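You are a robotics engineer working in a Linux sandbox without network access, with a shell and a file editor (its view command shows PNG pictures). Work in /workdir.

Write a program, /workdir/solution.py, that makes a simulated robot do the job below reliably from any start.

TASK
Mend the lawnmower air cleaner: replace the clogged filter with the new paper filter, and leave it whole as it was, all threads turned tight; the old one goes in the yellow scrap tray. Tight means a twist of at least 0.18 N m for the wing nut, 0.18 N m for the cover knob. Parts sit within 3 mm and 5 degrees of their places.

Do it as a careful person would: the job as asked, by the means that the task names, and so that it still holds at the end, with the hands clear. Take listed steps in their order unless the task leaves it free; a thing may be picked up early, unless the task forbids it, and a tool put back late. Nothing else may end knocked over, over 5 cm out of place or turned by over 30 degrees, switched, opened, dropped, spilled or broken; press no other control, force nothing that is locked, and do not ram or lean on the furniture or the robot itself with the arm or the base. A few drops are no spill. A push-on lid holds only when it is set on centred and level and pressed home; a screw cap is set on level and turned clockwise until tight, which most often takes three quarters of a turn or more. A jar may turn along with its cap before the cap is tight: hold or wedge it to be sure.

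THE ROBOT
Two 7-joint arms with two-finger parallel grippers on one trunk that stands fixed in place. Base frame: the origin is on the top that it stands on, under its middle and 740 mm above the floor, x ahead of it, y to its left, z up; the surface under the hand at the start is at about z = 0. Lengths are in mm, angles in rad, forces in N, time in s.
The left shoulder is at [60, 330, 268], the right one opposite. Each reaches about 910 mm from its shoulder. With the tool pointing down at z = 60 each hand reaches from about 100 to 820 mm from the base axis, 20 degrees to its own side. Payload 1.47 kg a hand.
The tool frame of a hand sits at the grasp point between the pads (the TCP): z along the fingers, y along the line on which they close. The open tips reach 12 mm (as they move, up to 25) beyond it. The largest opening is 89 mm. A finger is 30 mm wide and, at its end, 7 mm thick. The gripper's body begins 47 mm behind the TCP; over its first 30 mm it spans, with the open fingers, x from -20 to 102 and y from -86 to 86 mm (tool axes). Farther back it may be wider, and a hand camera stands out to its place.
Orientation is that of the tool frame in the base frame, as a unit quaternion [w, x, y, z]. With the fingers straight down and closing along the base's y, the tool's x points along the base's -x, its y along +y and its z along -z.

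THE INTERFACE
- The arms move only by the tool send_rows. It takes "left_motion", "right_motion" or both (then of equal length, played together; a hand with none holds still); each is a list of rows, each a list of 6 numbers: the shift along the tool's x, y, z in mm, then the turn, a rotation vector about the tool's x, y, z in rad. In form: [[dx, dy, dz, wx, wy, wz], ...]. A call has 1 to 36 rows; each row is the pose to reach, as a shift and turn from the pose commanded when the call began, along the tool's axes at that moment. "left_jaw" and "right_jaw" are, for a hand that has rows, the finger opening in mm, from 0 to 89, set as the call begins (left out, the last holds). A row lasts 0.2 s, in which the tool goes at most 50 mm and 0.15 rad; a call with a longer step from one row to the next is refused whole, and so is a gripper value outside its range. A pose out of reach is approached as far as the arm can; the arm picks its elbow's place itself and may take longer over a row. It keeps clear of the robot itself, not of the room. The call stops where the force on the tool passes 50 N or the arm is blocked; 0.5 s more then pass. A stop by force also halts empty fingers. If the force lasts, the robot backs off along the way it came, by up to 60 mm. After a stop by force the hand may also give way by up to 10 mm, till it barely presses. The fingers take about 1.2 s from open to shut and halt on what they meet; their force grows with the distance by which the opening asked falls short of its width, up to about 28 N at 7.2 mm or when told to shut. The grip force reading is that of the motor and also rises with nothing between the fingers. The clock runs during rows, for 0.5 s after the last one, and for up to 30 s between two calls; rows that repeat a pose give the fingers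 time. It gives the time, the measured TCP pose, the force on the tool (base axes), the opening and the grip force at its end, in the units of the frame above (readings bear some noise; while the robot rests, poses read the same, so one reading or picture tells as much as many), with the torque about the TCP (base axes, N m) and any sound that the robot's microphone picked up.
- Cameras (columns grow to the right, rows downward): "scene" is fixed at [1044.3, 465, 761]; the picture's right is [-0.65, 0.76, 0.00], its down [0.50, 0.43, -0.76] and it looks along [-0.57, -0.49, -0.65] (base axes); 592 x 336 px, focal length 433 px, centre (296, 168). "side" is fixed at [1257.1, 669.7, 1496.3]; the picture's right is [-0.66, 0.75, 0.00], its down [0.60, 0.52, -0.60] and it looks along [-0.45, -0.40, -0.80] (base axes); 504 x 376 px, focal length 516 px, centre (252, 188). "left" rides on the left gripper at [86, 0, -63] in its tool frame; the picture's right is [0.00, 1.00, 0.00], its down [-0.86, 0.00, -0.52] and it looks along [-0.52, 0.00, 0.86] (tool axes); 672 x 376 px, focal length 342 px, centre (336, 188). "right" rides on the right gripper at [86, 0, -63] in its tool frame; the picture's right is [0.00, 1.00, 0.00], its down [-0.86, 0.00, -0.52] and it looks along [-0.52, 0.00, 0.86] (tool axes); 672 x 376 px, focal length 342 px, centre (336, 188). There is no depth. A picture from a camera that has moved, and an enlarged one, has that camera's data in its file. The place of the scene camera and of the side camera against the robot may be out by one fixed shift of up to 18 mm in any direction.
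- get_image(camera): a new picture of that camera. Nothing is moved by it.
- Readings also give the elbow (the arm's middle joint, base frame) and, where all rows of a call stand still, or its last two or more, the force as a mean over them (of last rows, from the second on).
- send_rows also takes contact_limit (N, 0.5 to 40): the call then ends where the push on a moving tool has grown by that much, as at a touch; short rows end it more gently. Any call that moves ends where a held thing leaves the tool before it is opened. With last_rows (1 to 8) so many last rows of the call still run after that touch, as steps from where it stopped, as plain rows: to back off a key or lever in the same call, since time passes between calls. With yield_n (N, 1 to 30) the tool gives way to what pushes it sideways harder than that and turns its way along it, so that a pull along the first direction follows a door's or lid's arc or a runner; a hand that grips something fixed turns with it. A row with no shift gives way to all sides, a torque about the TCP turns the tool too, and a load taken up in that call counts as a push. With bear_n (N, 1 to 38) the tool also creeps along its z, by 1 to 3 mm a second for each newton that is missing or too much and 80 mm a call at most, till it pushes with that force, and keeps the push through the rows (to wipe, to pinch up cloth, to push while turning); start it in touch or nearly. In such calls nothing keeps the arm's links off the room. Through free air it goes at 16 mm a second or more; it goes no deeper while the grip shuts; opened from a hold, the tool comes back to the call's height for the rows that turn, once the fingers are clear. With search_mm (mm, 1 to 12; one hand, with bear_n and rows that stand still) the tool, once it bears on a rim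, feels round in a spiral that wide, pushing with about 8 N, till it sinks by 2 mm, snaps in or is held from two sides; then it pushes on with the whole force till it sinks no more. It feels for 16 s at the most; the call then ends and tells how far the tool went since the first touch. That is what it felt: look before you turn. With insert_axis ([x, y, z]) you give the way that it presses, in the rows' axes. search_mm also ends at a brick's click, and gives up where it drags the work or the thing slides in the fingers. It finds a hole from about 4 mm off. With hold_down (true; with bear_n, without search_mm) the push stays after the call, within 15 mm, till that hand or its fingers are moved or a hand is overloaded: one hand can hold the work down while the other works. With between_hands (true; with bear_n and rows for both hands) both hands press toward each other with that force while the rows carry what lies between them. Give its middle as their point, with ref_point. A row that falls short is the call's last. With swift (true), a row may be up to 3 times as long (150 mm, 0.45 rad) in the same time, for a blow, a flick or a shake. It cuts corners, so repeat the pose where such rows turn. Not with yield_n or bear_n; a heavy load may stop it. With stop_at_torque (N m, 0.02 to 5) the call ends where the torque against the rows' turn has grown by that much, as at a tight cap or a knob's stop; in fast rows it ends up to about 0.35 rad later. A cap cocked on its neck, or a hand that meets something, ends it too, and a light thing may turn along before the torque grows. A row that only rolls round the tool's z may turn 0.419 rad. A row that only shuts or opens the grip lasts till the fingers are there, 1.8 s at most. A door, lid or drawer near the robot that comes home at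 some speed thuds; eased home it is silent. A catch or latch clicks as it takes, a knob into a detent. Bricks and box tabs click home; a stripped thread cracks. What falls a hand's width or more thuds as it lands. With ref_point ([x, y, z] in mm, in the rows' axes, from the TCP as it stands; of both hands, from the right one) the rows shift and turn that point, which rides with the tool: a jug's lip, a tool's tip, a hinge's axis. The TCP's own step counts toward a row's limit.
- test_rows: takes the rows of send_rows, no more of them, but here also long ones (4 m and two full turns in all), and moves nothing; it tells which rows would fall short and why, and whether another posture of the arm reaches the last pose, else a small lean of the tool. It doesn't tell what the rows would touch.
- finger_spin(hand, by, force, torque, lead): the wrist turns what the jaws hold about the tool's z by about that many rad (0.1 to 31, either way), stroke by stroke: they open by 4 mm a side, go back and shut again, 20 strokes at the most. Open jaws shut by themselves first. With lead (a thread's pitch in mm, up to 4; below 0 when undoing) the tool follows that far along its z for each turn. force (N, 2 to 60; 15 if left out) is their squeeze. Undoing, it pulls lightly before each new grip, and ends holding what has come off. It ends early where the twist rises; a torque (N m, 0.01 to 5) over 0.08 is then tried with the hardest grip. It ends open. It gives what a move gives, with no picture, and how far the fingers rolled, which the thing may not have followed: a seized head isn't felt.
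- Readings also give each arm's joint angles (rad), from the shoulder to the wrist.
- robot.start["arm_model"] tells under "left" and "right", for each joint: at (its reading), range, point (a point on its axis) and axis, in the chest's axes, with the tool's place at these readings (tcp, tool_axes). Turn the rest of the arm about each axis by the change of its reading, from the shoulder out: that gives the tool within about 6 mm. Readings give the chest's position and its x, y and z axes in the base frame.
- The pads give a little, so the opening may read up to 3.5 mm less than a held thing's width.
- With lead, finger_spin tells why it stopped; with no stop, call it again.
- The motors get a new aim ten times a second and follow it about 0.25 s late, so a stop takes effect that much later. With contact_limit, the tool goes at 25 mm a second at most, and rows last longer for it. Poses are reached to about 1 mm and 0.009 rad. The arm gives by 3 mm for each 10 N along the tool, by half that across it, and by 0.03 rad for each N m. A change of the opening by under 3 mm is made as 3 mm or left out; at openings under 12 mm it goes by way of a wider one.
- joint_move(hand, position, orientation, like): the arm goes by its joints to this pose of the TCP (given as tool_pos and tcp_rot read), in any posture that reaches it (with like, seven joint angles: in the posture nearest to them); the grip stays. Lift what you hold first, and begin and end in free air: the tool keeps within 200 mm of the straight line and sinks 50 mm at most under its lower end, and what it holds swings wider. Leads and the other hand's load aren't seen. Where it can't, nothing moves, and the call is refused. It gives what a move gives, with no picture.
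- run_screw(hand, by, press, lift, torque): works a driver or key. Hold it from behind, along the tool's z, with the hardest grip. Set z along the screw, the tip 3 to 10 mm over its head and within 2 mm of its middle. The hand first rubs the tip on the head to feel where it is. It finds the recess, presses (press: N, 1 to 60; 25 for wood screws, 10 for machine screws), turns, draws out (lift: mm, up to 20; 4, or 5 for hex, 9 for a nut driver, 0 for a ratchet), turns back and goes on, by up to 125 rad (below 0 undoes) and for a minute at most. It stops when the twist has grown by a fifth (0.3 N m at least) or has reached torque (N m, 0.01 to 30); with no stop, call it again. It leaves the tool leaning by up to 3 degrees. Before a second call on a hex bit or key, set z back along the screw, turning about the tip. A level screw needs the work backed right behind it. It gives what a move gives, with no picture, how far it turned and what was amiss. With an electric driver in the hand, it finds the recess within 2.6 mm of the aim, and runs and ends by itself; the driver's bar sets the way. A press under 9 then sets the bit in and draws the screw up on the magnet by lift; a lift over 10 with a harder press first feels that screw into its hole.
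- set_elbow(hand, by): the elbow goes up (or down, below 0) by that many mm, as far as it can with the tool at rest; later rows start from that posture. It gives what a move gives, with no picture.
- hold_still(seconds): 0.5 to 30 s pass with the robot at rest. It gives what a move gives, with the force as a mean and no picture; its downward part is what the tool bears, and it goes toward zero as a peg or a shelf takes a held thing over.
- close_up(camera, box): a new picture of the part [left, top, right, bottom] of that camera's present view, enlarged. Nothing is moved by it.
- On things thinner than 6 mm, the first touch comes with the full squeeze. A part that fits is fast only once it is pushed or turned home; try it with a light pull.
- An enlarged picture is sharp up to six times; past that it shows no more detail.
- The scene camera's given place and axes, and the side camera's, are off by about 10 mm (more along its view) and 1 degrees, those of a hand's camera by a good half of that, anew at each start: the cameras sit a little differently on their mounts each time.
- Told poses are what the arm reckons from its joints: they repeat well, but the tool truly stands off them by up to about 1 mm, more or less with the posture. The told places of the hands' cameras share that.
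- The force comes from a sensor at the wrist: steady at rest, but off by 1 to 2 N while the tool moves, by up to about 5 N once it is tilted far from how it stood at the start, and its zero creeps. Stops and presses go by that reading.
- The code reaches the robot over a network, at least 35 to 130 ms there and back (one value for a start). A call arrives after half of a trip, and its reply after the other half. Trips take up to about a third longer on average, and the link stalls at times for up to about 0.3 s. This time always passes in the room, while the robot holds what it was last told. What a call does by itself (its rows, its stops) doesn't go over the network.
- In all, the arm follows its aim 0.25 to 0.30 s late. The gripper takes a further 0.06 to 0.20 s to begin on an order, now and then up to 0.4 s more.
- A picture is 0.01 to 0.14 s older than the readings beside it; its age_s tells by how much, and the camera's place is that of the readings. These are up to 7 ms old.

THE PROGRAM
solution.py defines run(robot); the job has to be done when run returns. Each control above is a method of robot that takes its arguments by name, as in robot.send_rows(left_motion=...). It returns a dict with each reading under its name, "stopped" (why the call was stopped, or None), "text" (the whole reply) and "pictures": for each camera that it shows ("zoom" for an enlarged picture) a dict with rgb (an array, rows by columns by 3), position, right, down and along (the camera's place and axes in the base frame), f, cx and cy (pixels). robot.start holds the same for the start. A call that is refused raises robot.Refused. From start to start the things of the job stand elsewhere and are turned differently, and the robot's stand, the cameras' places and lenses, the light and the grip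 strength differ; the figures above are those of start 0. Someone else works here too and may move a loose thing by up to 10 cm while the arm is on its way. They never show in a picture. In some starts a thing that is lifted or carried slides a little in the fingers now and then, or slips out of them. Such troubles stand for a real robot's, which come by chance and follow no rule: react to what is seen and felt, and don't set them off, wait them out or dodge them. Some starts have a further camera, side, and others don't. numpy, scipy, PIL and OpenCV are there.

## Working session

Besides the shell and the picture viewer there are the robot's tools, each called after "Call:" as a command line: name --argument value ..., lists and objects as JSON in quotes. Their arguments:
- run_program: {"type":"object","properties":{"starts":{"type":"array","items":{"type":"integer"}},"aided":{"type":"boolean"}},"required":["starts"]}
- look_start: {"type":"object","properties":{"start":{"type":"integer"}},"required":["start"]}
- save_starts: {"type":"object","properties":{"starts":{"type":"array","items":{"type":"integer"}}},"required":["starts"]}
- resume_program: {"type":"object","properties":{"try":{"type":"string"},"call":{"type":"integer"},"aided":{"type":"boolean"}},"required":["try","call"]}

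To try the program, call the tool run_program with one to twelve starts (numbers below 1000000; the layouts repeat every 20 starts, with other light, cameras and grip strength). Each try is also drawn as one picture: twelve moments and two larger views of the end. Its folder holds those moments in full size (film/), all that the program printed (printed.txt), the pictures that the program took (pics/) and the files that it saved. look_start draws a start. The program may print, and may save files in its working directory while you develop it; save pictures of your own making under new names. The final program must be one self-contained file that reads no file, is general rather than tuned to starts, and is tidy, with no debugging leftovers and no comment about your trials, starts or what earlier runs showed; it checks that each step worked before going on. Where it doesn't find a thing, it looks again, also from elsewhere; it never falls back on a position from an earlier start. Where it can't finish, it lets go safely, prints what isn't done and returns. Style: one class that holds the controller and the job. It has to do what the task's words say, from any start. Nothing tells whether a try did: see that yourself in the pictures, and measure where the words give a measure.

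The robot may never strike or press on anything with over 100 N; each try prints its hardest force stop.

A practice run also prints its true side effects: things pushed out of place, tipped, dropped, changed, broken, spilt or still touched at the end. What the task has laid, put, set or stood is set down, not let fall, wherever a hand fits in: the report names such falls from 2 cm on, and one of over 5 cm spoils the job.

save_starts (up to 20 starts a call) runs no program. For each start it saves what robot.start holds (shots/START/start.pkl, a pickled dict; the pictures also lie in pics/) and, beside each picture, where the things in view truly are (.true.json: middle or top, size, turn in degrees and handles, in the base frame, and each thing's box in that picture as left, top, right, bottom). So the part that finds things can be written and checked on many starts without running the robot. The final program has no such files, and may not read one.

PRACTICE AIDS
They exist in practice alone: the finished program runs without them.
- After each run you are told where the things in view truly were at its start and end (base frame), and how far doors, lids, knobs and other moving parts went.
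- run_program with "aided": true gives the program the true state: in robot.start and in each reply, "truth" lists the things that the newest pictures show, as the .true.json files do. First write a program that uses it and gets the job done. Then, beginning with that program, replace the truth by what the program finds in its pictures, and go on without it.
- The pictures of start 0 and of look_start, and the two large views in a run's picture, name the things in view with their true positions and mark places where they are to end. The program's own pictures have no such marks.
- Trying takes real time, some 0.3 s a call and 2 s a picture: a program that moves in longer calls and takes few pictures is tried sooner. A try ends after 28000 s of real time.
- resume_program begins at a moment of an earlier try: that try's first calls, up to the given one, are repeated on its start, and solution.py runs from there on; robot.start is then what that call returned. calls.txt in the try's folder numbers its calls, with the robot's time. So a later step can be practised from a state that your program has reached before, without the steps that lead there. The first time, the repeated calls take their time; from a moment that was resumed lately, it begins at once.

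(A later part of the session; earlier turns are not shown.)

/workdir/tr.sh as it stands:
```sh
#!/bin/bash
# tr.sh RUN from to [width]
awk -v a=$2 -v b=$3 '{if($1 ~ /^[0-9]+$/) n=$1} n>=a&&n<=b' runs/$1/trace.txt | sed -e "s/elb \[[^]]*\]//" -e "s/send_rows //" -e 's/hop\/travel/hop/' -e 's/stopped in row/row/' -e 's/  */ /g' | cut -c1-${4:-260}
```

Call:
run_program --starts '[102,111,108,105,112,114,115,116,117,118,119,106]' --aided true

```text
start 102: the program ran to its end; ended at 773 s after 345 calls; force stops 0; side effects: none; picture: runs/025_start102/film.png
truly, at the start (base frame, mm): mower carburettor middle [151.0, 113.0, 84.0], turned -151.0 degrees; paper filter middle [235.0, -147.0, 26.0], turned 63.0 degrees; air filter cover middle [151.0, 113.0, 113.0], turned -151.0 degrees; cover knob middle [151.0, 113.0, 163.0], turned -151.0 degrees; yellow scrap tray top [301.0, -21.0, 4.0], turned -38.0 degrees; leaflet middle [537.0, -75.0, 133.0], turned -137.0 degrees; yellow scrap tray middle [301.0, -21.0, 18.0], turned -38.0 degrees; pliers middle [211.0, 355.0, 8.0], turned -137.0 degrees
truly, at the end (base frame, mm): mower carburettor middle [152.0, 114.0, 84.0], turned -151.0 degrees; paper filter middle [151.0, 114.0, 104.0], turned 148.0 degrees; air filter cover middle [410.0, 99.0, 41.0], turned -111.0 degrees; wing nut middle [152.0, 114.0, 144.0], turned 24.0 degrees; cover knob middle [340.0, 190.0, 10.0], turned 102.0 degrees; clogged filter middle [301.0, -21.0, 30.0], turned 156.0 degrees; yellow scrap tray top [301.0, -21.0, 4.0], turned -38.0 degrees; leaflet middle [537.0, -75.0, 133.0], turned -137.0 degrees
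  at call 166 fit/screw Trouble: the grip missed the nut.
   SLID nut [ 0.  1. 14.] [ 0.  1. 18.] w 46.0 call 183 440.2 fit/remove/set_down/jaws
  at call 201 fit/screw Trouble: the grip missed the nut.
   SLID nut [ 1.  0. 15.] [ 1.  0. 18.] w 46.4 call 218 515.7 fit/remove/set_down/jaws
  at call 236 fit/screw Trouble: the grip missed the nut.
   SLID nut [-0.  0. 14.] [ 0. -1. 18.] w 46.0 call 253 590.7 fit/remove/set_down/jaws
  at call 271 fit/screw Trouble: the grip missed the nut.
   SLID nut [ 0. -0. 15.] [ 1.  0. 18.] w 45.6 call 288 661.4 fit/remove/set_down/jaws
  at call 306 fit/screw Trouble: the grip missed the nut.
   SLID nut [-0. -1. 14.] [-0. -1. 18.] w 45.6 call 323 732.3 fit/remove/set_down/jaws
  at call 341 fit/screw Trouble: the grip missed the nut.
Not done: fit the nut, fit the cover, fit the knob.
main left calls 345 sim 772.3 cpu 23

start 111: the program ran to its end; ended at 640 s after 284 calls; force stops 0; side effects: none; picture: runs/025_start111/film.png
truly, at the start (base frame, mm): mower carburettor middle [153.0, -97.0, 84.0], turned -104.0 degrees; paper filter middle [283.0, -300.0, 26.0], turned 61.0 degrees; air filter cover middle [153.0, -97.0, 113.0], turned -104.0 degrees; cover knob middle [153.0, -97.0, 163.0], turned -104.0 degrees; yellow scrap tray top [258.0, 220.0, 4.0], turned -90.0 degrees; leaflet middle [485.0, 45.0, 133.0], turned -97.0 degrees; yellow scrap tray middle [258.0, 220.0, 18.0], turned -90.0 degrees
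truly, at the end (base frame, mm): mower carburettor middle [153.0, -97.0, 84.0], turned -104.0 degrees; paper filter middle [153.0, -96.0, 104.0], turned -156.0 degrees; air filter cover middle [291.0, 61.0, 41.0], turned -112.0 degrees; wing nut middle [153.0, -97.0, 144.0], turned -22.0 degrees; cover knob middle [290.0, -170.0, 10.0], turned -49.0 degrees; yellow scrap tray top [258.0, 220.0, 4.0], turned -90.0 degrees
  at call 167 fit/screw Trouble: the grip missed the nut.
   SLID nut [ 1. -0. 14.] [ 1. -0. 18.] w 46.0 call 184 440.8 fit/remove/set_down/jaws
  at call 203 fit/screw Trouble: the grip missed the nut.
   SLID nut [-1.  0. 14.] [-1.  0. 18.] w 45.6 call 220 513.4 fit/remove/set_down/jaws
  at call 239 fit/screw Trouble: the grip missed the nut.
   SLID nut [ 0. -0. 14.] [ 0. -0. 18.] w 46.0 call 256 590.6 fit/remove/set_down/jaws
  at call 275 fit/screw Trouble: the grip missed the nut.
  at call 279 fit/remove/fetch/unscrew Trouble: the nut's wings could not be made out.
  at call 282 fit/remove/fetch/unscrew Trouble: the nut's wings could not be made out.
Not done: fit the nut, fit the cover, fit the knob.
main right calls 284 sim 640.3 cpu 20

start 108: the program ran to its end; ended at 629 s after 298 calls; force stops 0; side effects: none; picture: runs/025_start108/film.png
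truly, at the start (base frame, mm): mower carburettor middle [337.0, -6.0, 84.0], turned -144.0 degrees; paper filter middle [189.0, -177.0, 26.0], turned -164.0 degrees; air filter cover middle [337.0, -6.0, 113.0], turned -144.0 degrees; cover knob middle [337.0, -6.0, 163.0], turned -144.0 degrees; yellow scrap tray top [515.0, 150.0, 4.0], turned -135.0 degrees; yellow scrap tray middle [515.0, 150.0, 18.0], turned -135.0 degrees; leaflet middle [586.0, -74.0, 133.0], turned -138.0 degrees; pliers middle [282.0, 355.0, 8.0], turned -137.0 degrees
truly, at the end (base frame, mm): 
   SLID nut [ 2.  0. 19.] [ -2.  28. 215.] w 0.0 call 112 287.2 remove/set_down/hop/travel
  at call 112 remove/set_down/hop/travel Trouble: the nut slipped out of the fingers.
  at call 186 fit/put_on_stud Trouble: the nut did not go down onto its seat.
  at call 206 fit/put_on_stud Trouble: the nut did not go down onto its seat.
  at call 226 fit/put_on_stud Trouble: the nut did not go down onto its seat.
  at call 246 fit/put_on_stud Trouble: the nut did not go down onto its seat.
  at call 268 fit/put_on_stud Trouble: the nut did not go down onto its seat.
   SLID nut [ 5. -1. 19.] [ 5.  1. 19.] w 15.9 call 284 597.2 view_carburettor/look_at_stud/hop/travel
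  at call 288 fit/put_on_stud Trouble: the nut did not go down onto its seat.
Not done: fit the nut, fit the cover, fit the knob.
main right calls 298 sim 629.1 cpu 27

start 105: the program ran to its end; ended at 741 s after 373 calls; force stops 0; side effects: none; picture: runs/025_start105/film.png
truly, at the start (base frame, mm): mower carburettor middle [605.0, -64.0, 84.0], turned -160.0 degrees; paper filter middle [408.0, 71.0, 26.0], turned 61.0 degrees; air filter cover middle [605.0, -64.0, 113.0], turned -160.0 degrees; cover knob middle [605.0, -64.0, 163.0], turned -160.0 degrees; yellow scrap tray top [820.0, -108.0, 4.0], turned 180.0 degrees
truly, at the end (base frame, mm): mower carburettor middle [605.0, -64.0, 84.0], turned -160.0 degrees; paper filter middle [605.0, -63.0, 104.0], turned 44.0 degrees; air filter cover middle [360.0, -51.0, 41.0], turned -111.0 degrees; cover knob middle [420.0, -149.0, 10.0], turned 45.0 degrees; clogged filter middle [821.0, -108.0, 30.0], turned -141.0 degrees; yellow scrap tray top [820.0, -108.0, 4.0], turned 180.0 degrees; leaflet middle [704.0, -318.0, 133.0], turned 170.0 degrees
  at call 197 fit/screw Trouble: the grip missed the nut.
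   SLID nut [ 0. -0. 15.] [ 1. -2. 19.] w 45.6 call 217 459.9 fit/remove/set_down/jaws
  at call 237 fit/screw Trouble: the grip missed the nut.
   SLID nut [-0.  0. 12.] [ 1.  0. 19.] w 45.6 call 259 536.5 fit/remove/set_down/jaws
  at call 279 fit/screw Trouble: the grip missed the nut.
  at call 287 fit/remove/fetch/unscrew/shut Trouble: the grip missed the nut.
   SLID nut [ 0.  0. 14.] [ 0.  0. 19.] w 45.9 call 307 623.8 fit/remove/set_down/jaws
  at call 327 fit/screw Trouble: the grip missed the nut.
   SLID nut [ 1. -0. 13.] [ 1. -0. 18.] w 46.5 call 349 699.9 fit/remove/set_down/jaws
  at call 369 fit/screw Trouble: the grip missed the nut.
Not done: fit the nut, fit the cover, fit the knob.
main right calls 373 sim 740.8 cpu 23

start 112: the program ran to its end; ended at 663 s after 314 calls; force stops 0; side effects: none; picture: runs/025_start112/film.png
truly, at the start (base frame, mm): mower carburettor middle [228.0, 14.0, 84.0], turned -164.0 degrees; paper filter middle [248.0, -196.0, 26.0], turned -171.0 degrees; air filter cover middle [228.0, 14.0, 113.0], turned -164.0 degrees; cover knob middle [228.0, 14.0, 163.0], turned -164.0 degrees; yellow scrap tray top [515.0, 150.0, 4.0], turned -135.0 degrees; yellow scrap tray middle [515.0, 150.0, 18.0], turned -135.0 degrees; leaflet middle [627.0, -33.0, 133.0], turned -130.0 degrees
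truly, at the end (base frame, mm): mower carburettor middle [228.0, 14.0, 84.0], turned -164.0 degrees; paper filter middle [228.0, 15.0, 104.0], turned 177.0 degrees; air filter cover middle [336.0, -219.0, 41.0], turned 178.0 degrees; wing nut middle [228.0, 14.0, 144.0], turned 154.0 degrees; cover knob middle [279.0, 190.0, 10.0], turned 39.0 degrees; clogged filter middle [515.0, 151.0, 30.0], turned -107.0 degrees; yellow scrap tray top [515.0, 150.0, 4.0], turned -135.0 degrees
   MOVED cover [ 330. -120.   41.] -> [ 335. -218.   41.] 0 call 134 fetch/pick/hop/travel
  at call 163 fit/screw Trouble: the grip missed the nut.
   SLID nut [ 1. -0. 15.] [ 1. -0. 12.] w 14.9 call 179 407.8 fit/remove/set_down/slide
   SLID nut [ 1. -0. 12.] [ 1. -0. 18.] w 45.9 call 180 409.0 fit/remove/set_down/jaws
  at call 198 fit/screw Trouble: the grip missed the nut.
   SLID nut [ 1. -0. 14.] [ 1. -0. 18.] w 45.5 call 215 477.2 fit/remove/set_down/jaws
  at call 233 fit/screw Trouble: the grip missed the nut.
   SLID nut [ 1.  0. 14.] [ 1.  0. 18.] w 45.9 call 250 545.5 fit/remove/set_down/jaws
  at call 268 fit/screw Trouble: the grip missed the nut.
  at call 275 fit/remove/fetch/unscrew/shut Trouble: the grip missed the nut.
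   SLID nut [ 1. -1. 13.] [ 1. -1. 19.] w 45.5 call 292 624.9 fit/remove/set_down/jaws
  at call 310 fit/screw Trouble: the grip missed the nut.
Not done: fit the nut, fit the cover, fit the knob.
main right calls 314 sim 662.6 cpu 22

start 114: the program ran to its end; ended at 621 s after 283 calls; force stops 0; side effects: none; picture: runs/025_start114/film.png
truly, at the start (base frame, mm): mower carburettor middle [198.0, 15.0, 84.0], turned -101.0 degrees; paper filter middle [169.0, -169.0, 26.0], turned -51.0 degrees; air filter cover middle [198.0, 15.0, 113.0], turned -101.0 degrees; cover knob middle [198.0, 15.0, 163.0], turned -101.0 degrees; yellow scrap tray top [258.0, 220.0, 4.0], turned -90.0 degrees; leaflet middle [504.0, 34.0, 133.0], turned -89.0 degrees; yellow scrap tray middle [258.0, 220.0, 18.0], turned -90.0 degrees
truly, at the end (base frame, mm): mower carburettor middle [198.0, 15.0, 84.0], turned -101.0 degrees; paper filter middle [198.0, 15.0, 104.0], turned -31.0 degrees; air filter cover middle [341.0, -30.0, 41.0], turned -34.0 degrees; wing nut middle [313.0, -215.0, 6.0], turned 89.0 degrees; cover knob middle [310.0, -130.0, 10.0], turned 1.0 degrees; clogged filter middle [262.0, 219.0, 30.0], turned -50.0 degrees; yellow scrap tray top [258.0, 220.0, 4.0], turned -90.0 degrees
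  at call 178 fit/screw Trouble: the grip missed the nut.
   SLID nut [-0. -0. 15.] [-0. -0. 18.] w 46.1 call 195 443.0 fit/remove/set_down/jaws
  at call 213 fit/screw Trouble: the grip missed the nut.
   SLID nut [ 0.  0. 14.] [ 0.  0. 18.] w 46.1 call 230 515.6 fit/remove/set_down/jaws
  at call 248 fit/screw Trouble: the grip missed the nut.
   SLID nut [-1.  0. 14.] [-1. -0. 18.] w 46.4 call 265 588.2 fit/remove/set_down/jaws
   SLID nut [ 0. -1. 19.] [ -1. -25. 213.] w 0.0 call 275 601.4 view_carburettor/look_at_stud/hop/travel
  at call 275 fit/put_on_stud/view_carburettor/look_at_stud/hop/travel Trouble: the nut slipped out of the fingers.
  at call 280 fit/fetch/pick/first_in_reach Trouble: no way of reaching in was found.
  at call 281 fit/fetch/pick/first_in_reach Trouble: no way of reaching in was found.
Not done: fit the nut, fit the cover, fit the knob.
main left calls 283 sim 621.0 cpu 22

start 115: the program ran to its end; ended at 680 s after 310 calls; force stops 1, the hardest at 52 N; side effects: none; picture: runs/025_start115/film.png
truly, at the start (base frame, mm): mower carburettor middle [301.0, 45.0, 84.0], turned -149.0 degrees; paper filter middle [222.0, -199.0, 26.0], turned -179.0 degrees; air filter cover middle [301.0, 45.0, 113.0], turned -149.0 degrees; cover knob middle [301.0, 45.0, 163.0], turned -149.0 degrees; yellow scrap tray top [515.0, 150.0, 4.0], turned -135.0 degrees; leaflet middle [592.0, -81.0, 133.0], turned -140.0 degrees; yellow scrap tray middle [515.0, 150.0, 18.0], turned -135.0 degrees; pliers middle [282.0, 355.0, 8.0], turned -137.0 degrees
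truly, at the end (base frame, mm): mower carburettor middle [301.0, 45.0, 84.0], turned -149.0 degrees; paper filter middle [300.0, 44.0, 104.0], turned -168.0 degrees; air filter cover middle [289.0, -129.0, 41.0], turned -177.0 degrees; wing nut middle [301.0, 45.0, 144.0], turned 147.0 degrees; cover knob middle [289.0, 210.0, 10.0], turned 25.0 degrees; clogged filter middle [516.0, 152.0, 30.0], turned -86.0 degrees; yellow scrap tray top [515.0, 150.0, 4.0], turned -135.0 degrees
  at call 163 fit/screw Trouble: the grip missed the nut.
   SLID nut [ 0.  0. 14.] [-0.  1. 18.] w 45.6 call 180 427.3 fit/remove/set_down/jaws
  at call 198 fit/screw Trouble: the grip missed the nut.
  at call 214 fit/remove/set_down/slide Trouble: stopped in row 7 (right hand): the force on the tool passed its limit at 52 N (the readings are from after the stop); the commanded pose is now the measured one.
   SLID nut [ 0.  1. 14.] [ 0. -0. 18.] w 45.6 call 218 501.9 recover/recover/set_down/jaws
  at call 236 fit/screw Trouble: the grip missed the nut.
   SLID nut [-1.  1. 15.] [-0. -0. 18.] w 45.6 call 253 571.9 fit/remove/set_down/jaws
  at call 271 fit/screw Trouble: the grip missed the nut.
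   SLID nut [ 0.  0. 14.] [ 0.  0. 18.] w 46.0 call 288 641.8 fit/remove/set_down/jaws
  at call 306 fit/screw Trouble: the grip missed the nut.
Not done: fit the nut, fit the cover, fit the knob.
main right calls 310 sim 680.4 cpu 21

start 116: the program ran to its end; ended at 623 s after 284 calls; force stops 1, the hardest at 50 N; side effects: none; picture: runs/025_start116/film.png
truly, at the start (base frame, mm): mower carburettor middle [207.0, 41.0, 84.0], turned -180.0 degrees; paper filter middle [260.0, -195.0, 26.0], turned -152.0 degrees; air filter cover middle [207.0, 41.0, 113.0], turned -180.0 degrees; cover knob middle [207.0, 41.0, 163.0], turned -180.0 degrees; yellow scrap tray top [515.0, 150.0, 4.0], turned -135.0 degrees; leaflet middle [564.0, -156.0, 133.0], turned -135.0 degrees; yellow scrap tray middle [515.0, 150.0, 18.0], turned -135.0 degrees
truly, at the end (base frame, mm): mower carburettor middle [207.0, 41.0, 84.0], turned 180.0 degrees; paper filter middle [208.0, 41.0, 104.0], turned 156.0 degrees; air filter cover middle [420.0, -19.0, 41.0], turned 142.0 degrees; wing nut middle [207.0, 41.0, 144.0], turned 159.0 degrees; cover knob middle [280.0, 191.0, 10.0], turned -47.0 degrees; clogged filter middle [516.0, 151.0, 30.0], turned -129.0 degrees; yellow scrap tray top [515.0, 150.0, 4.0], turned -135.0 degrees; leaflet middle [564.0, -156.0, 133.0], turned -135.0 degrees
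  at call 165 fit/screw Trouble: the grip missed the nut.
  at call 172 fit/remove/fetch/unscrew/shut Trouble: the grip missed the nut.
  at call 188 fit/remove/set_down/slide Trouble: stopped in row 7 (right hand): the force on the tool passed its limit at 50 N (the readings are from after the stop); the commanded pose is now the measured one.
   SLID nut [-1.  0. 13.] [-1.  0. 18.] w 46.1 call 192 444.0 recover/recover/set_down/jaws
  at call 210 fit/screw Trouble: the grip missed the nut.
   SLID nut [-1.  1. 14.] [ 0.  0. 18.] w 46.1 call 227 513.3 fit/remove/set_down/jaws
  at call 245 fit/screw Trouble: the grip missed the nut.
   SLID nut [-1.  1. 15.] [-0. -1. 18.] w 45.5 call 262 583.0 fit/remove/set_down/jaws
  at call 280 fit/screw Trouble: the grip missed the nut.
Not done: fit the nut, fit the cover, fit the knob.
main right calls 284 sim 622.6 cpu 21

start 117: the program ran to its end; ended at 908 s after 414 calls; force stops 0; side effects: none; picture: runs/025_start117/film.png
truly, at the start (base frame, mm): mower carburettor middle [240.0, -51.0, 84.0], turned -101.0 degrees; paper filter middle [388.0, -162.0, 26.0], turned -119.0 degrees; air filter cover middle [240.0, -51.0, 113.0], turned -101.0 degrees; cover knob middle [240.0, -51.0, 163.0], turned -101.0 degrees; yellow scrap tray top [358.0, 170.0, 4.0], turned -90.0 degrees; yellow scrap tray middle [358.0, 170.0, 18.0], turned -90.0 degrees; leaflet middle [595.0, -64.0, 133.0], turned -93.0 degrees
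truly, at the end (base frame, mm): mower carburettor middle [240.0, -50.0, 84.0], turned -101.0 degrees; paper filter middle [240.0, -50.0, 104.0], turned -139.0 degrees; air filter cover middle [390.0, 29.0, 41.0], turned -124.0 degrees; wing nut middle [240.0, -50.0, 144.0], turned 26.0 degrees; cover knob middle [399.0, -51.0, 10.0], turned 106.0 degrees; clogged filter middle [360.0, 170.0, 30.0], turned -54.0 degrees; yellow scrap tray top [358.0, 170.0, 4.0], turned -90.0 degrees
   SLID cover [ 0.  1. 47.] [ 1.  1. 53.] w 47.2 call 63 175.5 remove/set_down/hop/travel
   SLID new filter [-1.  0. 27.] [245.  44. 220.] w 17.3 call 141 345.5 view_carburettor/look_at_stud/hop/travel
  at call 141 fit/put_on_stud/view_carburettor/look_at_stud/hop/travel Trouble: the new filter slipped out of the fingers.
   SLID new filter [245.  44. 220.] [353. 106. 219.] w 0.0 call 142 346.4 recover/recover/jaws
  at call 235 fit/screw Trouble: the grip missed the nut.
   SLID nut [-0.  1. 15.] [-0.  2. 18.] w 45.6 call 252 574.7 fit/remove/set_down/jaws
  at call 270 fit/screw Trouble: the grip missed the nut.
   SLID nut [-0.  0. 14.] [-0. -0. 18.] w 45.6 call 287 648.9 fit/remove/set_down/jaws
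  at call 305 fit/screw Trouble: the grip missed the nut.
   SLID nut [-1.  0. 14.] [-1.  2. 18.] w 45.6 call 322 721.8 fit/remove/set_down/jaws
  at call 340 fit/screw Trouble: the grip missed the nut.
   SLID nut [-0.  1. 14.] [ 0.  1. 18.] w 45.9 call 357 793.4 fit/remove/set_down/jaws
  at call 375 fit/screw Trouble: the grip missed the nut.
   SLID nut [-1.  0. 15.] [-1.  2. 18.] w 45.6 call 392 865.1 fit/remove/set_down/jaws
  at call 410 fit/screw Trouble: the grip missed the nut.
Not done: fit the nut, fit the cover, fit the knob.
main left calls 414 sim 907.6 cpu 43

start 118: the program ran to its end; ended at 634 s after 288 calls; force stops 0; side effects: none; picture: runs/025_start118/film.png
truly, at the start (base frame, mm): mower carburettor middle [218.0, -23.0, 84.0], turned -90.0 degrees; paper filter middle [267.0, -190.0, 26.0], turned 154.0 degrees; air filter cover middle [218.0, -23.0, 113.0], turned -90.0 degrees; cover knob middle [218.0, -23.0, 163.0], turned -90.0 degrees; yellow scrap tray top [358.0, 170.0, 4.0], turned -90.0 degrees; yellow scrap tray middle [358.0, 170.0, 18.0], turned -90.0 degrees; leaflet middle [554.0, 15.0, 133.0], turned -83.0 degrees
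truly, at the end (base frame, mm): mower carburettor middle [219.0, -22.0, 84.0], turned -89.0 degrees; paper filter middle [219.0, -23.0, 104.0], turned -77.0 degrees; air filter cover middle [379.0, -161.0, 41.0], turned -174.0 degrees; wing nut middle [219.0, -22.0, 144.0], turned -156.0 degrees; cover knob middle [369.0, -60.0, 10.0], turned 103.0 degrees; clogged filter middle [362.0, 170.0, 30.0], turned -54.0 degrees; yellow scrap tray top [358.0, 170.0, 4.0], turned -90.0 degrees
   SLID nut [ 1.  0. 19.] [-1. -1. 19.] w 15.8 call 157 380.2 view_carburettor/look_at_stud/hop/travel
  at call 165 fit/screw Trouble: the grip missed the nut.
   SLID nut [-1. -0. 14.] [-1.  0. 18.] w 45.5 call 182 434.4 fit/remove/set_down/jaws
  at call 200 fit/screw Trouble: the grip missed the nut.
  at call 207 fit/remove/fetch/unscrew/shut Trouble: the grip missed the nut.
  at call 214 fit/remove/fetch/unscrew/shut Trouble: the grip missed the nut.
   SLID nut [-1. -1. 12.] [-0.  0. 18.] w 45.5 call 231 525.4 fit/remove/set_down/jaws
  at call 249 fit/screw Trouble: the grip missed the nut.
   SLID nut [-1. -1. 14.] [-0. -0. 18.] w 45.5 call 266 594.1 fit/remove/set_down/jaws
  at call 284 fit/screw Trouble: the grip missed the nut.
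Not done: fit the nut, fit the cover, fit the knob.
main left calls 288 sim 633.5 cpu 21

start 119: the program ran to its end; ended at 694 s after 321 calls; force stops 0; side effects: none; picture: runs/025_start119/film.png
truly, at the start (base frame, mm): mower carburettor middle [260.0, 61.0, 84.0], turned -88.0 degrees; paper filter middle [203.0, -181.0, 26.0], turned -144.0 degrees; air filter cover middle [260.0, 61.0, 113.0], turned -88.0 degrees; cover knob middle [260.0, 61.0, 163.0], turned -88.0 degrees; yellow scrap tray top [515.0, 150.0, 4.0], turned -135.0 degrees; leaflet middle [574.0, -105.0, 133.0], turned -130.0 degrees
truly, at the end (base frame, mm): mower carburettor middle [260.0, 61.0, 84.0], turned -88.0 degrees; paper filter middle [260.0, 60.0, 104.0], turned 114.0 degrees; air filter cover middle [311.0, -139.0, 41.0], turned -150.0 degrees; wing nut middle [260.0, 61.0, 144.0], turned 152.0 degrees; cover knob middle [410.0, 20.0, 10.0], turned -37.0 degrees; clogged filter middle [515.0, 150.0, 30.0], turned -31.0 degrees; yellow scrap tray top [515.0, 150.0, 4.0], turned -135.0 degrees; leaflet middle [574.0, -105.0, 133.0], turned -130.0 degrees
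  at call 163 fit/screw Trouble: the grip missed the nut.
   SLID nut [-0. -0. 15.] [-0. -0. 18.] w 46.1 call 181 418.9 fit/remove/set_down/jaws
  at call 199 fit/screw Trouble: the grip missed the nut.
  at call 207 fit/remove/fetch/unscrew/shut Trouble: the grip missed the nut.
   SLID nut [-0. -0. 14.] [-0. -0. 18.] w 45.6 call 224 504.6 fit/remove/set_down/jaws
  at call 242 fit/screw Trouble: the grip missed the nut.
   SLID nut [ 0. -0. 14.] [-1.  0. 18.] w 45.6 call 259 576.0 fit/remove/set_down/jaws
  at call 278 fit/screw Trouble: the grip missed the nut.
   SLID nut [-0. -0. 15.] [-0. -0. 18.] w 46.1 call 295 647.8 fit/remove/set_down/jaws
  at call 314 fit/screw Trouble: the grip missed the nut.
Not done: fit the nut, fit the cover, fit the knob.
  at call 317 finish/stow/hop/travel Trouble: stopped in row 16 (right hand): the arm was blocked; the commanded pose is now the measured one.
main right calls 321 sim 693.9 cpu 22

start 106: the program ran to its end; ended at 536 s after 252 calls; force stops 0; side effects: none; picture: runs/025_start106/film.png
truly, at the start (base frame, mm): mower carburettor middle [612.0, 73.0, 84.0], turned 180.0 degrees; paper filter middle [444.0, 65.0, 26.0], turned -142.0 degrees; air filter cover middle [612.0, 73.0, 113.0], turned 180.0 degrees; cover knob middle [612.0, 73.0, 163.0], turned 180.0 degrees; yellow scrap tray top [820.0, -108.0, 4.0], turned 180.0 degrees
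truly, at the end (base frame, mm): mower carburettor middle [612.0, 73.0, 84.0], turned 180.0 degrees; paper filter middle [612.0, 72.0, 104.0], turned -137.0 degrees; air filter cover middle [509.0, 240.0, 41.0], turned -170.0 degrees; wing nut middle [612.0, 73.0, 144.0], turned -115.0 degrees; cover knob middle [640.0, 230.0, 10.0], turned 44.0 degrees; clogged filter middle [819.0, -107.0, 30.0], turned -123.0 degrees; yellow scrap tray top [820.0, -108.0, 4.0], turned 180.0 degrees; leaflet middle [560.0, -316.0, 133.0], turned -172.0 degrees
  at call 199 fit/screw Trouble: the grip missed the nut.
   SLID nut [-1.  0. 14.] [-1.  0. 18.] w 45.6 call 216 477.8 fit/remove/set_down/jaws
  at call 234 fit/screw Trouble: the grip missed the nut.
  at call 238 fit/remove/fetch/unscrew Trouble: the nut's wings could not be made out.
  at call 241 fit/remove/fetch/unscrew Trouble: the nut's wings could not be made out.
  at call 244 fit/remove/fetch/unscrew Trouble: the nut's wings could not be made out.
  at call 250 fit/remove/fetch/unscrew/shut Trouble: the grip missed the nut.
Not done: fit the nut, fit the cover, fit the knob.
main left calls 252 sim 536.0 cpu 25
```

```bash
cd /workdir; sed -i 's#sed -e .s/send_rows //.#sed -e "s/elb \\[[^]]*\\]//" -e "s/send_rows //"#' tr.sh; ./tr.sh 025_start116 159 190 215; echo; ./tr.sh 025_start119 315 321 300;  grep -E "^31[5-9] " runs/025_start119/trace.txt | grep -o 'elb \[[^]]*\]'; grep "NOTE wall" runs/025_start119/trace.txt
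```

```text
159 375.2 r fit/put_on_stud/travel [208.3 41.2 204. ] lean 0.0 q7 -2.435 F [-0.2, 0.2, 0.3] Tz 0.0 w 15.7 nut in-hand [ 0. -0. 19.] tilt 0 yaw -179.0 
160 377.9 r fit/put_on_stud/slide [208.1 41.1 163.6] lean 0.0 q7 -2.395 F [0.6, 0.9, 0.2] Tz -0.02 w 15.1 nut in-hand [ 1. 0. 19.] tilt 0 yaw 174.0 row 10 (right hand): the force on the tool changed by as much as wa
 NOTE rests [ 0.02626247 0.01894401 -0.3987074 ]
161 381.5 r fit/screw [206.4 41.3 162.8] lean 0.0 q7 0.955 F [-3.8, -2.0, 4.3] Tz 0.03 w 15.1 nut in-hand [ 1. 0. 19.] tilt 0 yaw -41.0 
162 382.5 r fit/screw [206.4 41.3 162.8] lean 0.0 q7 0.956 F [1.4, 4.4, -12.5] Tz 0.01 w 15.1 nut in-hand [ 1. 0. 19.] tilt 0 yaw -41.0 
 NOTE rise (np.float64(0.0), [1.4, 4.4, -12.5])
163 384.4 r fit/screw/jaws [206.4 41.3 162.8] lean 0.0 q7 0.958 F [-0.1, -0.1, 0.1] Tz 0.01 w 46.1 nut in-hand [ 1. 0. 19.] tilt 0 yaw -41.0 
164 387.5 r fit/screw [207.3 41. 170. ] lean 0.0 q7 -1.768 F [-0.4, 0.0, 0.2] Tz 0.01 w 46.1 nut in-hand [ 0. -0. 26.] tilt 0 yaw -41.0 
165 389.1 r fit/screw/jaws [207.2 40.7 169.5] lean 0.0 q7 -1.77 F [-0.3, -0.4, 0.1] Tz -0.01 w 4.3 nut in-hand [ 0. 0. 25.] tilt 0 yaw -21.0 
TROUBLE the grip missed the nut
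166 390.3 r recover/recover/jaws [207.3 41. 169.7] lean 0.0 q7 -1.768 F [-0.1, 0.3, 0.1] Tz 0.0 w 20.0 None 
167 393.4 r recover/recover [207.4 41. 230. ] lean 0.0 q7 -1.815 F [-0.2, 0.2, 0.0] Tz 0.0 w 20.0 None 
168 396.8 r view_carburettor/look_at_stud/hop [203.1 29.6 234.7] lean 0.0 q7 -0.443 F [-0.3, -0.1, 0.2] Tz 0.01 w 20.0 None 
169 get_image unscrew/view_carburettor/look_at_stud/look taken
 NOTE carburettor 0.60 0.27 d[ 0.3 -0.9] h180/-180.0 tip0.0 z0 | 0.60 0.27 d[ 0.7 -0. ] h180/-180.0 tip0.0 z0
 NOTE nut on stud 0.00 0.19 d[0.7 0.3] h154/-21.0 tip0.0 z130
170 398.7 r remove/fetch/unscrew/travel [207.4 41.2 212. ] lean 0.0 q7 -0.367 F [-0.3, 0.1, 0.0] Tz 0.0 w 46.1 None 
171 401.6 r remove/fetch/unscrew/slide [207.8 40.6 158. ] lean 0.0 q7 -0.36 F [-0.5, 0.2, 0.4] Tz 0.01 w 46.1 None 
172 403.0 r fetch/unscrew/shut/jaws [207.4 41.5 158.4] lean 0.0 q7 -0.356 F [-1.3, -1.1, 1.2] Tz -0.02 w 33.9 None 
TROUBLE the grip missed the nut
173 404.2 r recover/recover/jaws [207.4 41.6 158.3] lean 0.0 q7 -0.356 F [-0.4, 0.1, 0.2] Tz 0.01 w 49.6 None 
174 407.2 r recover/recover [207.7 41. 218.8] lean 0.0 q7 -0.361 F [-0.4, 0.0, 0.2] Tz 0.0 w 49.6 None 
175 408.3 r view_carburettor/look_at_stud/hop [203.2 30.1 230.3] lean 0.0 q7 -0.443 F [-0.3, 0.1, 0.4] Tz 0.0 w 49.6 None 
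176 get_image unscrew/view_carburettor/look_at_stud/look taken
 NOTE carburettor 0.60 0.26 d[ 0.5 -0.7] h180/-180.0 tip0.0 z0 | 0.60 0.26 d[ 0.5 -0.7] h180/-180.0 tip0.0 z0
 NOTE nut on stud 0.00 0.20 d[ 0.8 -0.1] h77/-21.0 tip0.0 z130
177 411.8 r remove/fetch/unscrew/travel [207.5 41.1 208.8] lean 0.0 q7 0.771 F [-0.3, -0.3, 0.1] Tz 0.01 w 45.5 None 
178 414.7 r remove/fetch/unscrew/slide [208. 40.7 157.1] lean 0.0 q7 0.738 F [-0.4, 0.1, 0.2] Tz 0.0 w 45.5 None 
179 416.3 r fetch/unscrew/shut/jaws [208. 40.8 157.2] lean 0.0 q7 0.738 F [-0.2, 0.3, 0.1] Tz 0.0 w 15.7 None 
180 420.5 r fit/remove/fetch/unscrew [206.8 41. 157.8] lean 0.01 q7 -1.824 F [-1.5, 4.9, -3.4] Tz 0.0 w 14.8 nut in-hand [-0. 0. 14.] tilt 0 yaw 140.0 
181 423.9 r fit/remove/fetch/unscrew [208.4 40.4 158. ] lean 0.0 q7 0.871 F [-0.3, 0.0, 0.1] Tz 0.01 w 46.1 None 
182 425.6 r fetch/unscrew/shut/jaws [208.1 40.6 157.5] lean 0.0 q7 0.869 F [-0.1, 0.1, 0.1] Tz 0.02 w 15.1 None 
183 428.6 r fit/remove/fetch/unscrew [208.2 40.7 160.2] lean 0.0 q7 -1.817 F [-0.3, 0.3, 0.0] Tz 0.01 w 15.1 nut in-hand [-1. 1. 13.] tilt 0 yaw -40.0 
184 429.6 r remove/fetch/unscrew/slide [207.9 40.9 167.5] lean 0.0 q7 -1.824 F [-0.3, 0.0, -0.1] Tz 0.0 w 15.1 nut in-hand [-1. 0. 14.] tilt 0 yaw -41.0 
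185 430.6 r fetch/unscrew/lift/slide [208. 40.9 177.6] lean 0.0 q7 -1.834 F [0.1, 0.2, -0.1] Tz 0.0 w 15.1 nut in-hand [-1. 0. 14.] tilt 0 yaw -41.0 
186 432.1 r fetch/unscrew/lift/travel [207.9 40.4 212.2] lean 0.0 q7 -1.864 F [-0.2, 0.1, 0.1] Tz 0.01 w 14.8 nut in-hand [-1. -0. 13.] tilt 0 yaw -41.0 
187 436.5 r remove/set_down/hop [ 229.2 -109.6 46.7] lean 0.0 q7 -2.072 F [-0.2, 0.0, -0.1] Tz 0.01 w 14.8 nut in-hand [-1. 0. 13.] tilt 0 yaw -49.0 
188 438.5 r fit/remove/set_down/slide [ 229.3 -109.6 25.1] lean 0.01 q7 -2.021 F [-0.3, 0.2, 0.6] Tz 0.0 w 14.8 nut in-hand [-1. -0. 13.] tilt 0 yaw -49.0 row 7 (right hand): the force on the tool passed its limit a
TROUBLE row 7 (right hand): the force on the tool passed its limit at 50 N (the readings are from after the stop); the commanded pose is now the measured one
189 439.3 r recover/recover/jaws [ 229.5 -109.5 25.2] lean 0.01 q7 -2.021 F [-0.1, 0.1, 0.3] Tz -0.01 w 14.8 nut in-hand [-1. -0. 13.] tilt 0 yaw -49.0 ['stops so far: 1, the hardest at 50 N']
190 440.6 r recover/set_down/hop [ 230.2 -109.3 47.1] lean 0.0 q7 -2.054 F [-0.1, -0.2, 0.0] Tz 0.0 w 14.8 nut in-hand [-1. -0. 13.] tilt 0 yaw -49.0 ['stops so far: 1, the hardest at 50 N']

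315 682.0 r finish/recover/recover/jaws [260. 59.1 167.4] lean 0.0 q7 -1.396 F [0.5, 0.4, 0.4] Tz 0.0 w 20.1 None 
316 685.0 r finish/recover/recover [260.2 59.9 228.1] lean 0.0 q7 -1.314 F [0.4, 0.7, 0.2] Tz -0.01 w 20.1 None 
317 689.1 r finish/stow/hop [ 398.6 -327.5 403.9] lean 0.0 q7 -1.199 F [0.3, 0.4, -0.2] Tz 0.0 w 88.7 None row 16 (right hand): the arm was blocked; the commanded pose is now the measured one ['the right forearm leant on something, up to 17 N', 'stops so far: 1']
TROUBLE row 16 (right hand): the arm was blocked; the commanded pose is now the measured one
318 689.9 r recover/recover/jaws [ 398.7 -327.5 403.9] lean 0.0 q7 -1.199 F [0.3, 0.3, -0.1] Tz 0.0 w 88.7 None ['the right forearm leant on something, up to 4 N', 'stops so far: 1']
319 691.1 set_elbow r stow/hop/mind_elbow [ 398.9 -327.5 403.8] lean 0.0 q7 -1.466 F [0.4, 0.5, 0.2] Tz -0.02 w 88.7 None ['stops so far: 1']
320 692.1 r finish/stow/hop [ 400.9 -330. 400. ] lean 0.0 q7 -1.463 F [0.2, 0.4, 0.4] Tz -0.01 w 88.7 None ['stops so far: 1']
321 693.9 set_elbow r finish/stow [ 401. -329.7 399.7] lean 0.0 q7 -1.953 F [0.7, 0.4, 0.3] Tz 0.0 w 88.7 None ['right hand out of reach, approached as far as the arm can: row 1', 'stops so far: 1']
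elb [ 128. -315.  557.]
elb [ 148. -344.  552.]
elb [ 111. -555.  456.]
elb [ 111. -555.  456.]
elb [  42. -500.  512.]
   NOTE wall (array([ 0.70392321, -0.71027609]), np.float64(623.2833389765094))
   NOTE wall (array([ 0.70977298, -0.70443049]), np.float64(627.8318952391626))
```

```bash
cd /workdir && ./tr.sh 025_start108 112 140 215; ./tr.sh 025_start108 168 188 215; echo; ./tr.sh 025_start114 275 282 330
```

```text
112 287.2 r remove/set_down/hop [188.4 65.6 221.9] lean 0.0 q7 -0.602 F [0.3, -0.2, 0.0] Tz 0.01 w 0.0 nut in-hand [ -2. 28. 215.] tilt 178 yaw 95.0 row 9 (right hand): the held thing left the tool; the commanded po
TROUBLE the nut slipped out of the fingers
113 288.0 r recover/recover/jaws [188.4 65.7 221.6] lean 0.0 q7 -0.602 F [0.0, -0.2, -0.2] Tz 0.01 w 0.0 nut 
114 292.6 hold_still r recover/recover [188.4 65.7 221.6] lean 0.0 q7 -0.602 F [0.1, -0.3, -0.2] Tz 0.0 w 0.0 nut 
115 293.8 r recover/recover/jaws [188.4 65.7 221.6] lean 0.0 q7 -0.602 F [0.0, -0.2, -0.3] Tz 0.0 w 15.9 None 
116 295.4 r recover/recover/jaws [188.4 65.7 221.5] lean 0.0 q7 -0.602 F [0.1, -0.2, -0.2] Tz 0.0 w 69.6 None 
117 get_image recover/recover/locate/look taken
 NOTE nut 0.32 0.38 d[ 1.8 -1.4] h10/95.0 tip0.0 z0 | 0.20 0.38 d[ 0.8 -0.1] h4/95.0 tip3.1 z0 | 0.14 0.28 d[ 1.4 -1.7] h143/95.0 tip0.0 z0 | 0.14 0.12 d[ 11.2 -66.9] h4/95.0 tip0.0 z10
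118 test_rows fetch/pick/first_in_reach/reaches every row is in reach
119 299.3 r fetch/pick/hop [218.9 62.8 101.5] lean 0.0 q7 -0.456 F [-0.2, -0.1, 0.0] Tz 0.0 w 45.6 None 
120 get_image fetch/pick/locate/look taken
 NOTE nut 0.35 0.30 d[ 1.1 -3.3] h6/95.0 tip0.0 z0 | 0.35 0.31 d[ 1.1 -3.3] h6/95.0 tip0.0 z0 | 0.19 0.34 d[ 0.7 -0.1] h5/95.0 tip3.1 z0 | 0.15 0.18 d[110.7 -5.8] h126/95.0 tip0.0 z10
121 302.1 r remove/fetch/pick/travel [218.6 61.2 101.5] lean 0.0 q7 -0.464 F [-0.2, -0.2, -0.2] Tz 0.01 w 45.6 None 
122 306.0 r remove/fetch/pick/slide [217.7 60.6 26.2] lean 0.0 q7 -0.18 F [-0.1, 0.0, -0.3] Tz 0.01 w 45.6 None 
123 307.6 r fetch/pick/shut/jaws [217.6 60.5 26.2] lean 0.0 q7 -0.18 F [0.0, 0.0, -0.3] Tz 0.01 w 15.6 None 
124 308.6 r fetch/pick/lift/slide [217.4 60.5 36. ] lean 0.0 q7 -0.211 F [-0.3, -0.1, -0.2] Tz 0.0 w 15.6 nut in-hand [ 4. -1. 19.] tilt 180 yaw 95.0 
125 310.2 r fetch/set_down/hop [179.8 69.7 46.4] lean 0.0 q7 -0.003 F [0.1, -0.1, -0.3] Tz 0.0 w 15.6 nut in-hand [ 3. -1. 19.] tilt 180 yaw 85.0 
126 312.1 r remove/fetch/set_down/slide [179.4 69.6 25.9] lean 0.0 q7 0.073 F [-0.2, 0.2, 0.0] Tz 0.01 w 15.6 nut in-hand [ 3. -0. 19.] tilt 180 yaw 84.0 row 6 (right hand): the force on the tool changed by as much 
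127 313.5 r remove/fetch/set_down/jaws [179.5 69.6 25.9] lean 0.0 q7 0.073 F [0.0, 0.1, 0.0] Tz 0.0 w 45.6 nut in-hand [ 3. -1. 19.] tilt 180 yaw 84.0 
128 315.1 r remove/fetch/set_down/travel [180. 70.1 100.7] lean 0.0 q7 -0.227 F [-0.2, -0.1, -0.2] Tz -0.01 w 45.6 None 
129 get_image fetch/set_down/locate/look taken
 NOTE nut 0.35 0.33 d[ 0.2 -3.3] h-6/84.0 tip0.0 z0 | 0.34 0.32 d[ 0.2 -3.3] h-6/84.0 tip0.0 z0
130 test_rows fetch/pick/first_in_reach/reaches every row is in reach
131 316.6 r fetch/pick/hop [179.3 69.8 71.4] lean 0.0 q7 0.005 F [-0.2, -0.1, 0.0] Tz 0.01 w 45.6 None 
132 get_image fetch/pick/locate/look taken
 NOTE nut 0.32 0.28 d[ 0.8 -3.7] h-5/84.0 tip0.0 z0 | 0.32 0.28 d[ 0.8 -3.7] h-5/84.0 tip0.0 z0
133 317.8 r remove/fetch/pick/travel [179.7 68.9 71.1] lean 0.0 q7 0.002 F [-0.1, -0.1, 0.1] Tz 0.0 w 45.6 None 
134 320.2 r remove/fetch/pick/slide [179.5 69.1 26.1] lean 0.0 q7 0.169 F [0.0, -0.2, -0.1] Tz 0.0 w 45.6 None 
135 321.8 r fetch/pick/shut/jaws [179.8 69.3 26.3] lean 0.0 q7 0.169 F [0.0, 0.0, -0.1] Tz 0.0 w 15.9 None 
136 322.8 r fetch/pick/lift/slide [179.9 69.1 36.4] lean 0.0 q7 0.134 F [-0.1, -0.2, -0.4] Tz 0.0 w 15.9 nut in-hand [ 4. -0. 19.] tilt 180 yaw 84.0 
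137 324.0 r remove/set_down/hop [180.4 70.2 46.5] lean 0.0 q7 0.009 F [-0.3, -0.1, -0.3] Tz 0.0 w 15.9 nut in-hand [ 4. -0. 20.] tilt 180 yaw 90.0 
138 325.9 r remove/set_down/slide [179.9 69.8 25.9] lean 0.0 q7 0.079 F [-0.2, -0.3, 0.4] Tz 0.01 w 15.9 nut in-hand [ 4. -1. 19.] tilt 180 yaw 90.0 row 6 (right hand): the force on the tool changed by as much as wa
139 327.3 r remove/set_down/jaws [179.9 69.8 25.9] lean 0.0 q7 0.079 F [0.0, -0.2, -0.1] Tz 0.01 w 45.6 nut in-hand [ 4. -1. 19.] tilt 180 yaw 90.0 
140 328.9 r remove/set_down/travel [179.9 70. 101. ] lean 0.0 q7 -0.223 F [-0.1, -0.2, -0.2] Tz 0.0 w 45.6 None 
168 get_image put_on_stud/view_carburettor/look_at_stud/look taken
 NOTE carburettor 0.32 0.21 d[ 0.3 -0.6] h36/-145.0 tip0.0 z0 | 0.27 0.10 d[-26.8 -21.9] h34/-145.0 tip0.0 z0
169 376.4 r fit/put_on_stud/travel [337.3 -6.6 230.7] lean 0.0 q7 0.028 F [0.0, 0.0, -0.4] Tz 0.0 w 56.0 new filter in-hand [-1. -1. 28.] tilt 0 yaw 140.0 
170 381.5 r fit/put_on_stud/slide [337.6 -6.2 131.4] lean 0.0 q7 -0.002 F [0.4, -0.1, 0.6] Tz -0.01 w 56.0 new filter in-hand [-1. -1. 27.] tilt 0 yaw 140.0 row 22 (right hand): the force on the tool changed by as m
 NOTE rests [ 0.00020064 -0.01338288 -0.19936374]
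171 382.7 r fit/jaws [337.6 -6.2 131.4] lean 0.0 q7 -0.002 F [0.2, -0.1, 0.2] Tz 0.0 w 78.0 new filter in-hand [-1. -1. 27.] tilt 0 yaw 140.0 
172 384.1 r fit/travel [336.7 -6.1 228. ] lean 0.0 q7 0.023 F [0.1, 0.0, -0.3] Tz -0.01 w 78.0 None 
173 385.1 r view_carburettor/look_at_stud/hop [329.8 -15.1 228.1] lean 0.0 q7 0.028 F [0.0, -0.1, 0.1] Tz 0.0 w 78.0 None 
174 get_image fit/view_carburettor/look_at_stud/look taken
 NOTE carburettor 0.60 0.30 d[0.3 0.1] h35/-145.0 tip0.0 z0 | 0.30 0.12 d[-10. -11.] h36/-145.0 tip0.0 z0
 NOTE seat 0.75 0.00 d[337.4 -6. ] h0/None tip0.0 z78
STEP fit ('nut',)
175 test_rows fetch/pick/first_in_reach/reaches every row is in reach
176 388.6 r fetch/pick/hop [180.7 70.7 70.4] lean 0.01 q7 -0.278 F [0.0, -0.1, -0.1] Tz 0.0 w 46.0 None 
177 get_image fetch/pick/locate/look taken
 NOTE nut 0.30 0.28 d[ 1. -5.] h-2/90.0 tip0.0 z0 | 0.30 0.28 d[ 1. -5.1] h-2/90.0 tip0.0 z0
178 389.8 r fit/fetch/pick/travel [180.5 69. 71.2] lean 0.01 q7 -0.279 F [0.1, -0.1, -0.1] Tz 0.0 w 46.0 None 
179 392.3 r fit/fetch/pick/slide [180.6 69.1 26.1] lean 0.01 q7 -0.29 F [0.1, 0.0, -0.1] Tz 0.0 w 46.0 None 
180 393.9 r fetch/pick/shut/jaws [180.7 69.4 26.4] lean 0.01 q7 -0.29 F [0.1, 0.2, -0.1] Tz -0.01 w 15.9 None 
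181 394.9 r fetch/pick/lift/slide [180.7 69.2 35.9] lean 0.01 q7 -0.29 F [0.1, -0.1, -0.2] Tz -0.01 w 15.9 nut in-hand [ 5. -1. 20.] tilt 180 yaw 90.0 
182 399.9 r view_carburettor/look_at_stud/hop [346.1 -59.4 218.9] lean 0.0 q7 -2.189 F [0.1, 0.2, -0.2] Tz 0.0 w 15.6 nut in-hand [ 4. 1. 19.] tilt 180 yaw 167.0 
183 get_image put_on_stud/view_carburettor/look_at_stud/look taken
 NOTE carburettor 0.61 0.30 d[-0.2 -0.1] h35/-145.0 tip0.0 z0 | 0.21 0.07 d[29.7 19. ] h37/-145.0 tip0.0 z0
184 401.9 r fit/put_on_stud/travel [336.2 -5.7 203.4] lean 0.0 q7 -2.154 F [0.1, -0.1, -0.3] Tz 0.0 w 15.6 nut in-hand [ 4. 0. 18.] tilt 180 yaw 168.0 
185 403.6 r fit/put_on_stud/slide [337.4 -5.6 186.3] lean 0.0 q7 -2.164 F [0.3, 0.1, 0.1] Tz 0.0 w 15.6 nut in-hand [ 4. 0. 18.] tilt 176 yaw 165.0 row 6 (right hand): the force on the tool changed by as much as was
186 412.6 r fit/put_on_stud [339.9 -7.5 156.8] lean 0.01 q7 -2.204 F [0.4, 0.0, 0.7] Tz 0.0 w 14.8 nut in-hand [ 5. 0. 18.] tilt 174 yaw 157.0 row 2 (right hand): it sank and bears again, or is held from two sides; 
 NOTE rests [ 3.04426867 -1.52888521 -7.0986617 ]
TROUBLE the nut did not go down onto its seat
187 413.4 r recover/recover/jaws [339.9 -7.5 156.8] lean 0.01 q7 -2.203 F [0.4, -0.1, 0.4] Tz 0.0 w 14.8 nut in-hand [ 5. 0. 18.] tilt 174 yaw 157.0 
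188 414.5 r recover/recover/lift/slide [340. -7.5 166.8] lean 0.01 q7 -2.197 F [0.1, 0.0, -0.2] Tz -0.01 w 14.8 nut in-hand [ 5. 0. 18.] tilt 174 yaw 157.0 

275 601.4 l view_carburettor/look_at_stud/hop [ 289. -208.7 219. ] lean 0.0 q7 -0.211 F [-0.4, -0.1, -0.5] Tz 0.0 w 0.0 nut in-hand [ -1. -25. 213.] tilt 131 yaw 89.0 row 10 (left hand): the held thing left the tool; the commanded pose is now the measured one ['heard: thud']
TROUBLE the nut slipped out of the fingers
276 602.2 l recover/recover/jaws [ 289.2 -208.8 218.9] lean 0.0 q7 -0.211 F [-0.1, -0.3, -0.3] Tz 0.0 w 0.0 nut in-hand [ -1. -25. 213.] tilt 131 yaw 89.0 
277 606.7 hold_still l recover/recover [ 289.2 -208.7 218.9] lean 0.0 q7 -0.211 F [0.0, 0.0, -0.4] Tz 0.0 w 0.0 nut in-hand [ -1. -25. 213.] tilt 131 yaw 89.0 
278 608.1 l recover/recover/jaws [ 289.2 -208.7 218.9] lean 0.0 q7 -0.211 F [0.2, -0.1, -0.3] Tz 0.0 w 16.0 None 
279 609.6 l recover/recover/jaws [ 289.1 -208.8 218.8] lean 0.0 q7 -0.211 F [0.2, -0.3, -0.2] Tz -0.01 w 69.4 None 
280 get_image recover/recover/locate/look taken
 NOTE nut 0.11 0.19 d[-176.3 234.5] h-11/89.0 tip0.0 z10 | 0.11 0.10 d[-136.7 146.2] h59/89.0 tip0.0 z10 | 0.10 0.10 d[-136.6 146.2] h59/89.0 tip0.0 z10 | 0.10 0.17 d[-187.3 146.6] h65/89.0 tip3.1 z10
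TROUBLE no way of reaching in was found
281 613.2 l recover/recover/jaws [ 289.1 -208.8 218.8] lean 0.0 q7 -0.211 F [0.2, -0.3, -0.3] Tz -0.01 w 85.8 None 
TROUBLE no way of reaching in was found
STEP finish ()
282 619.5 l finish/stow/hop [386.5 667.8 399.2] lean 0.0 q7 0.243 F [0.4, -0.8, 0.0] Tz 0.0 w 88.3 None 
```

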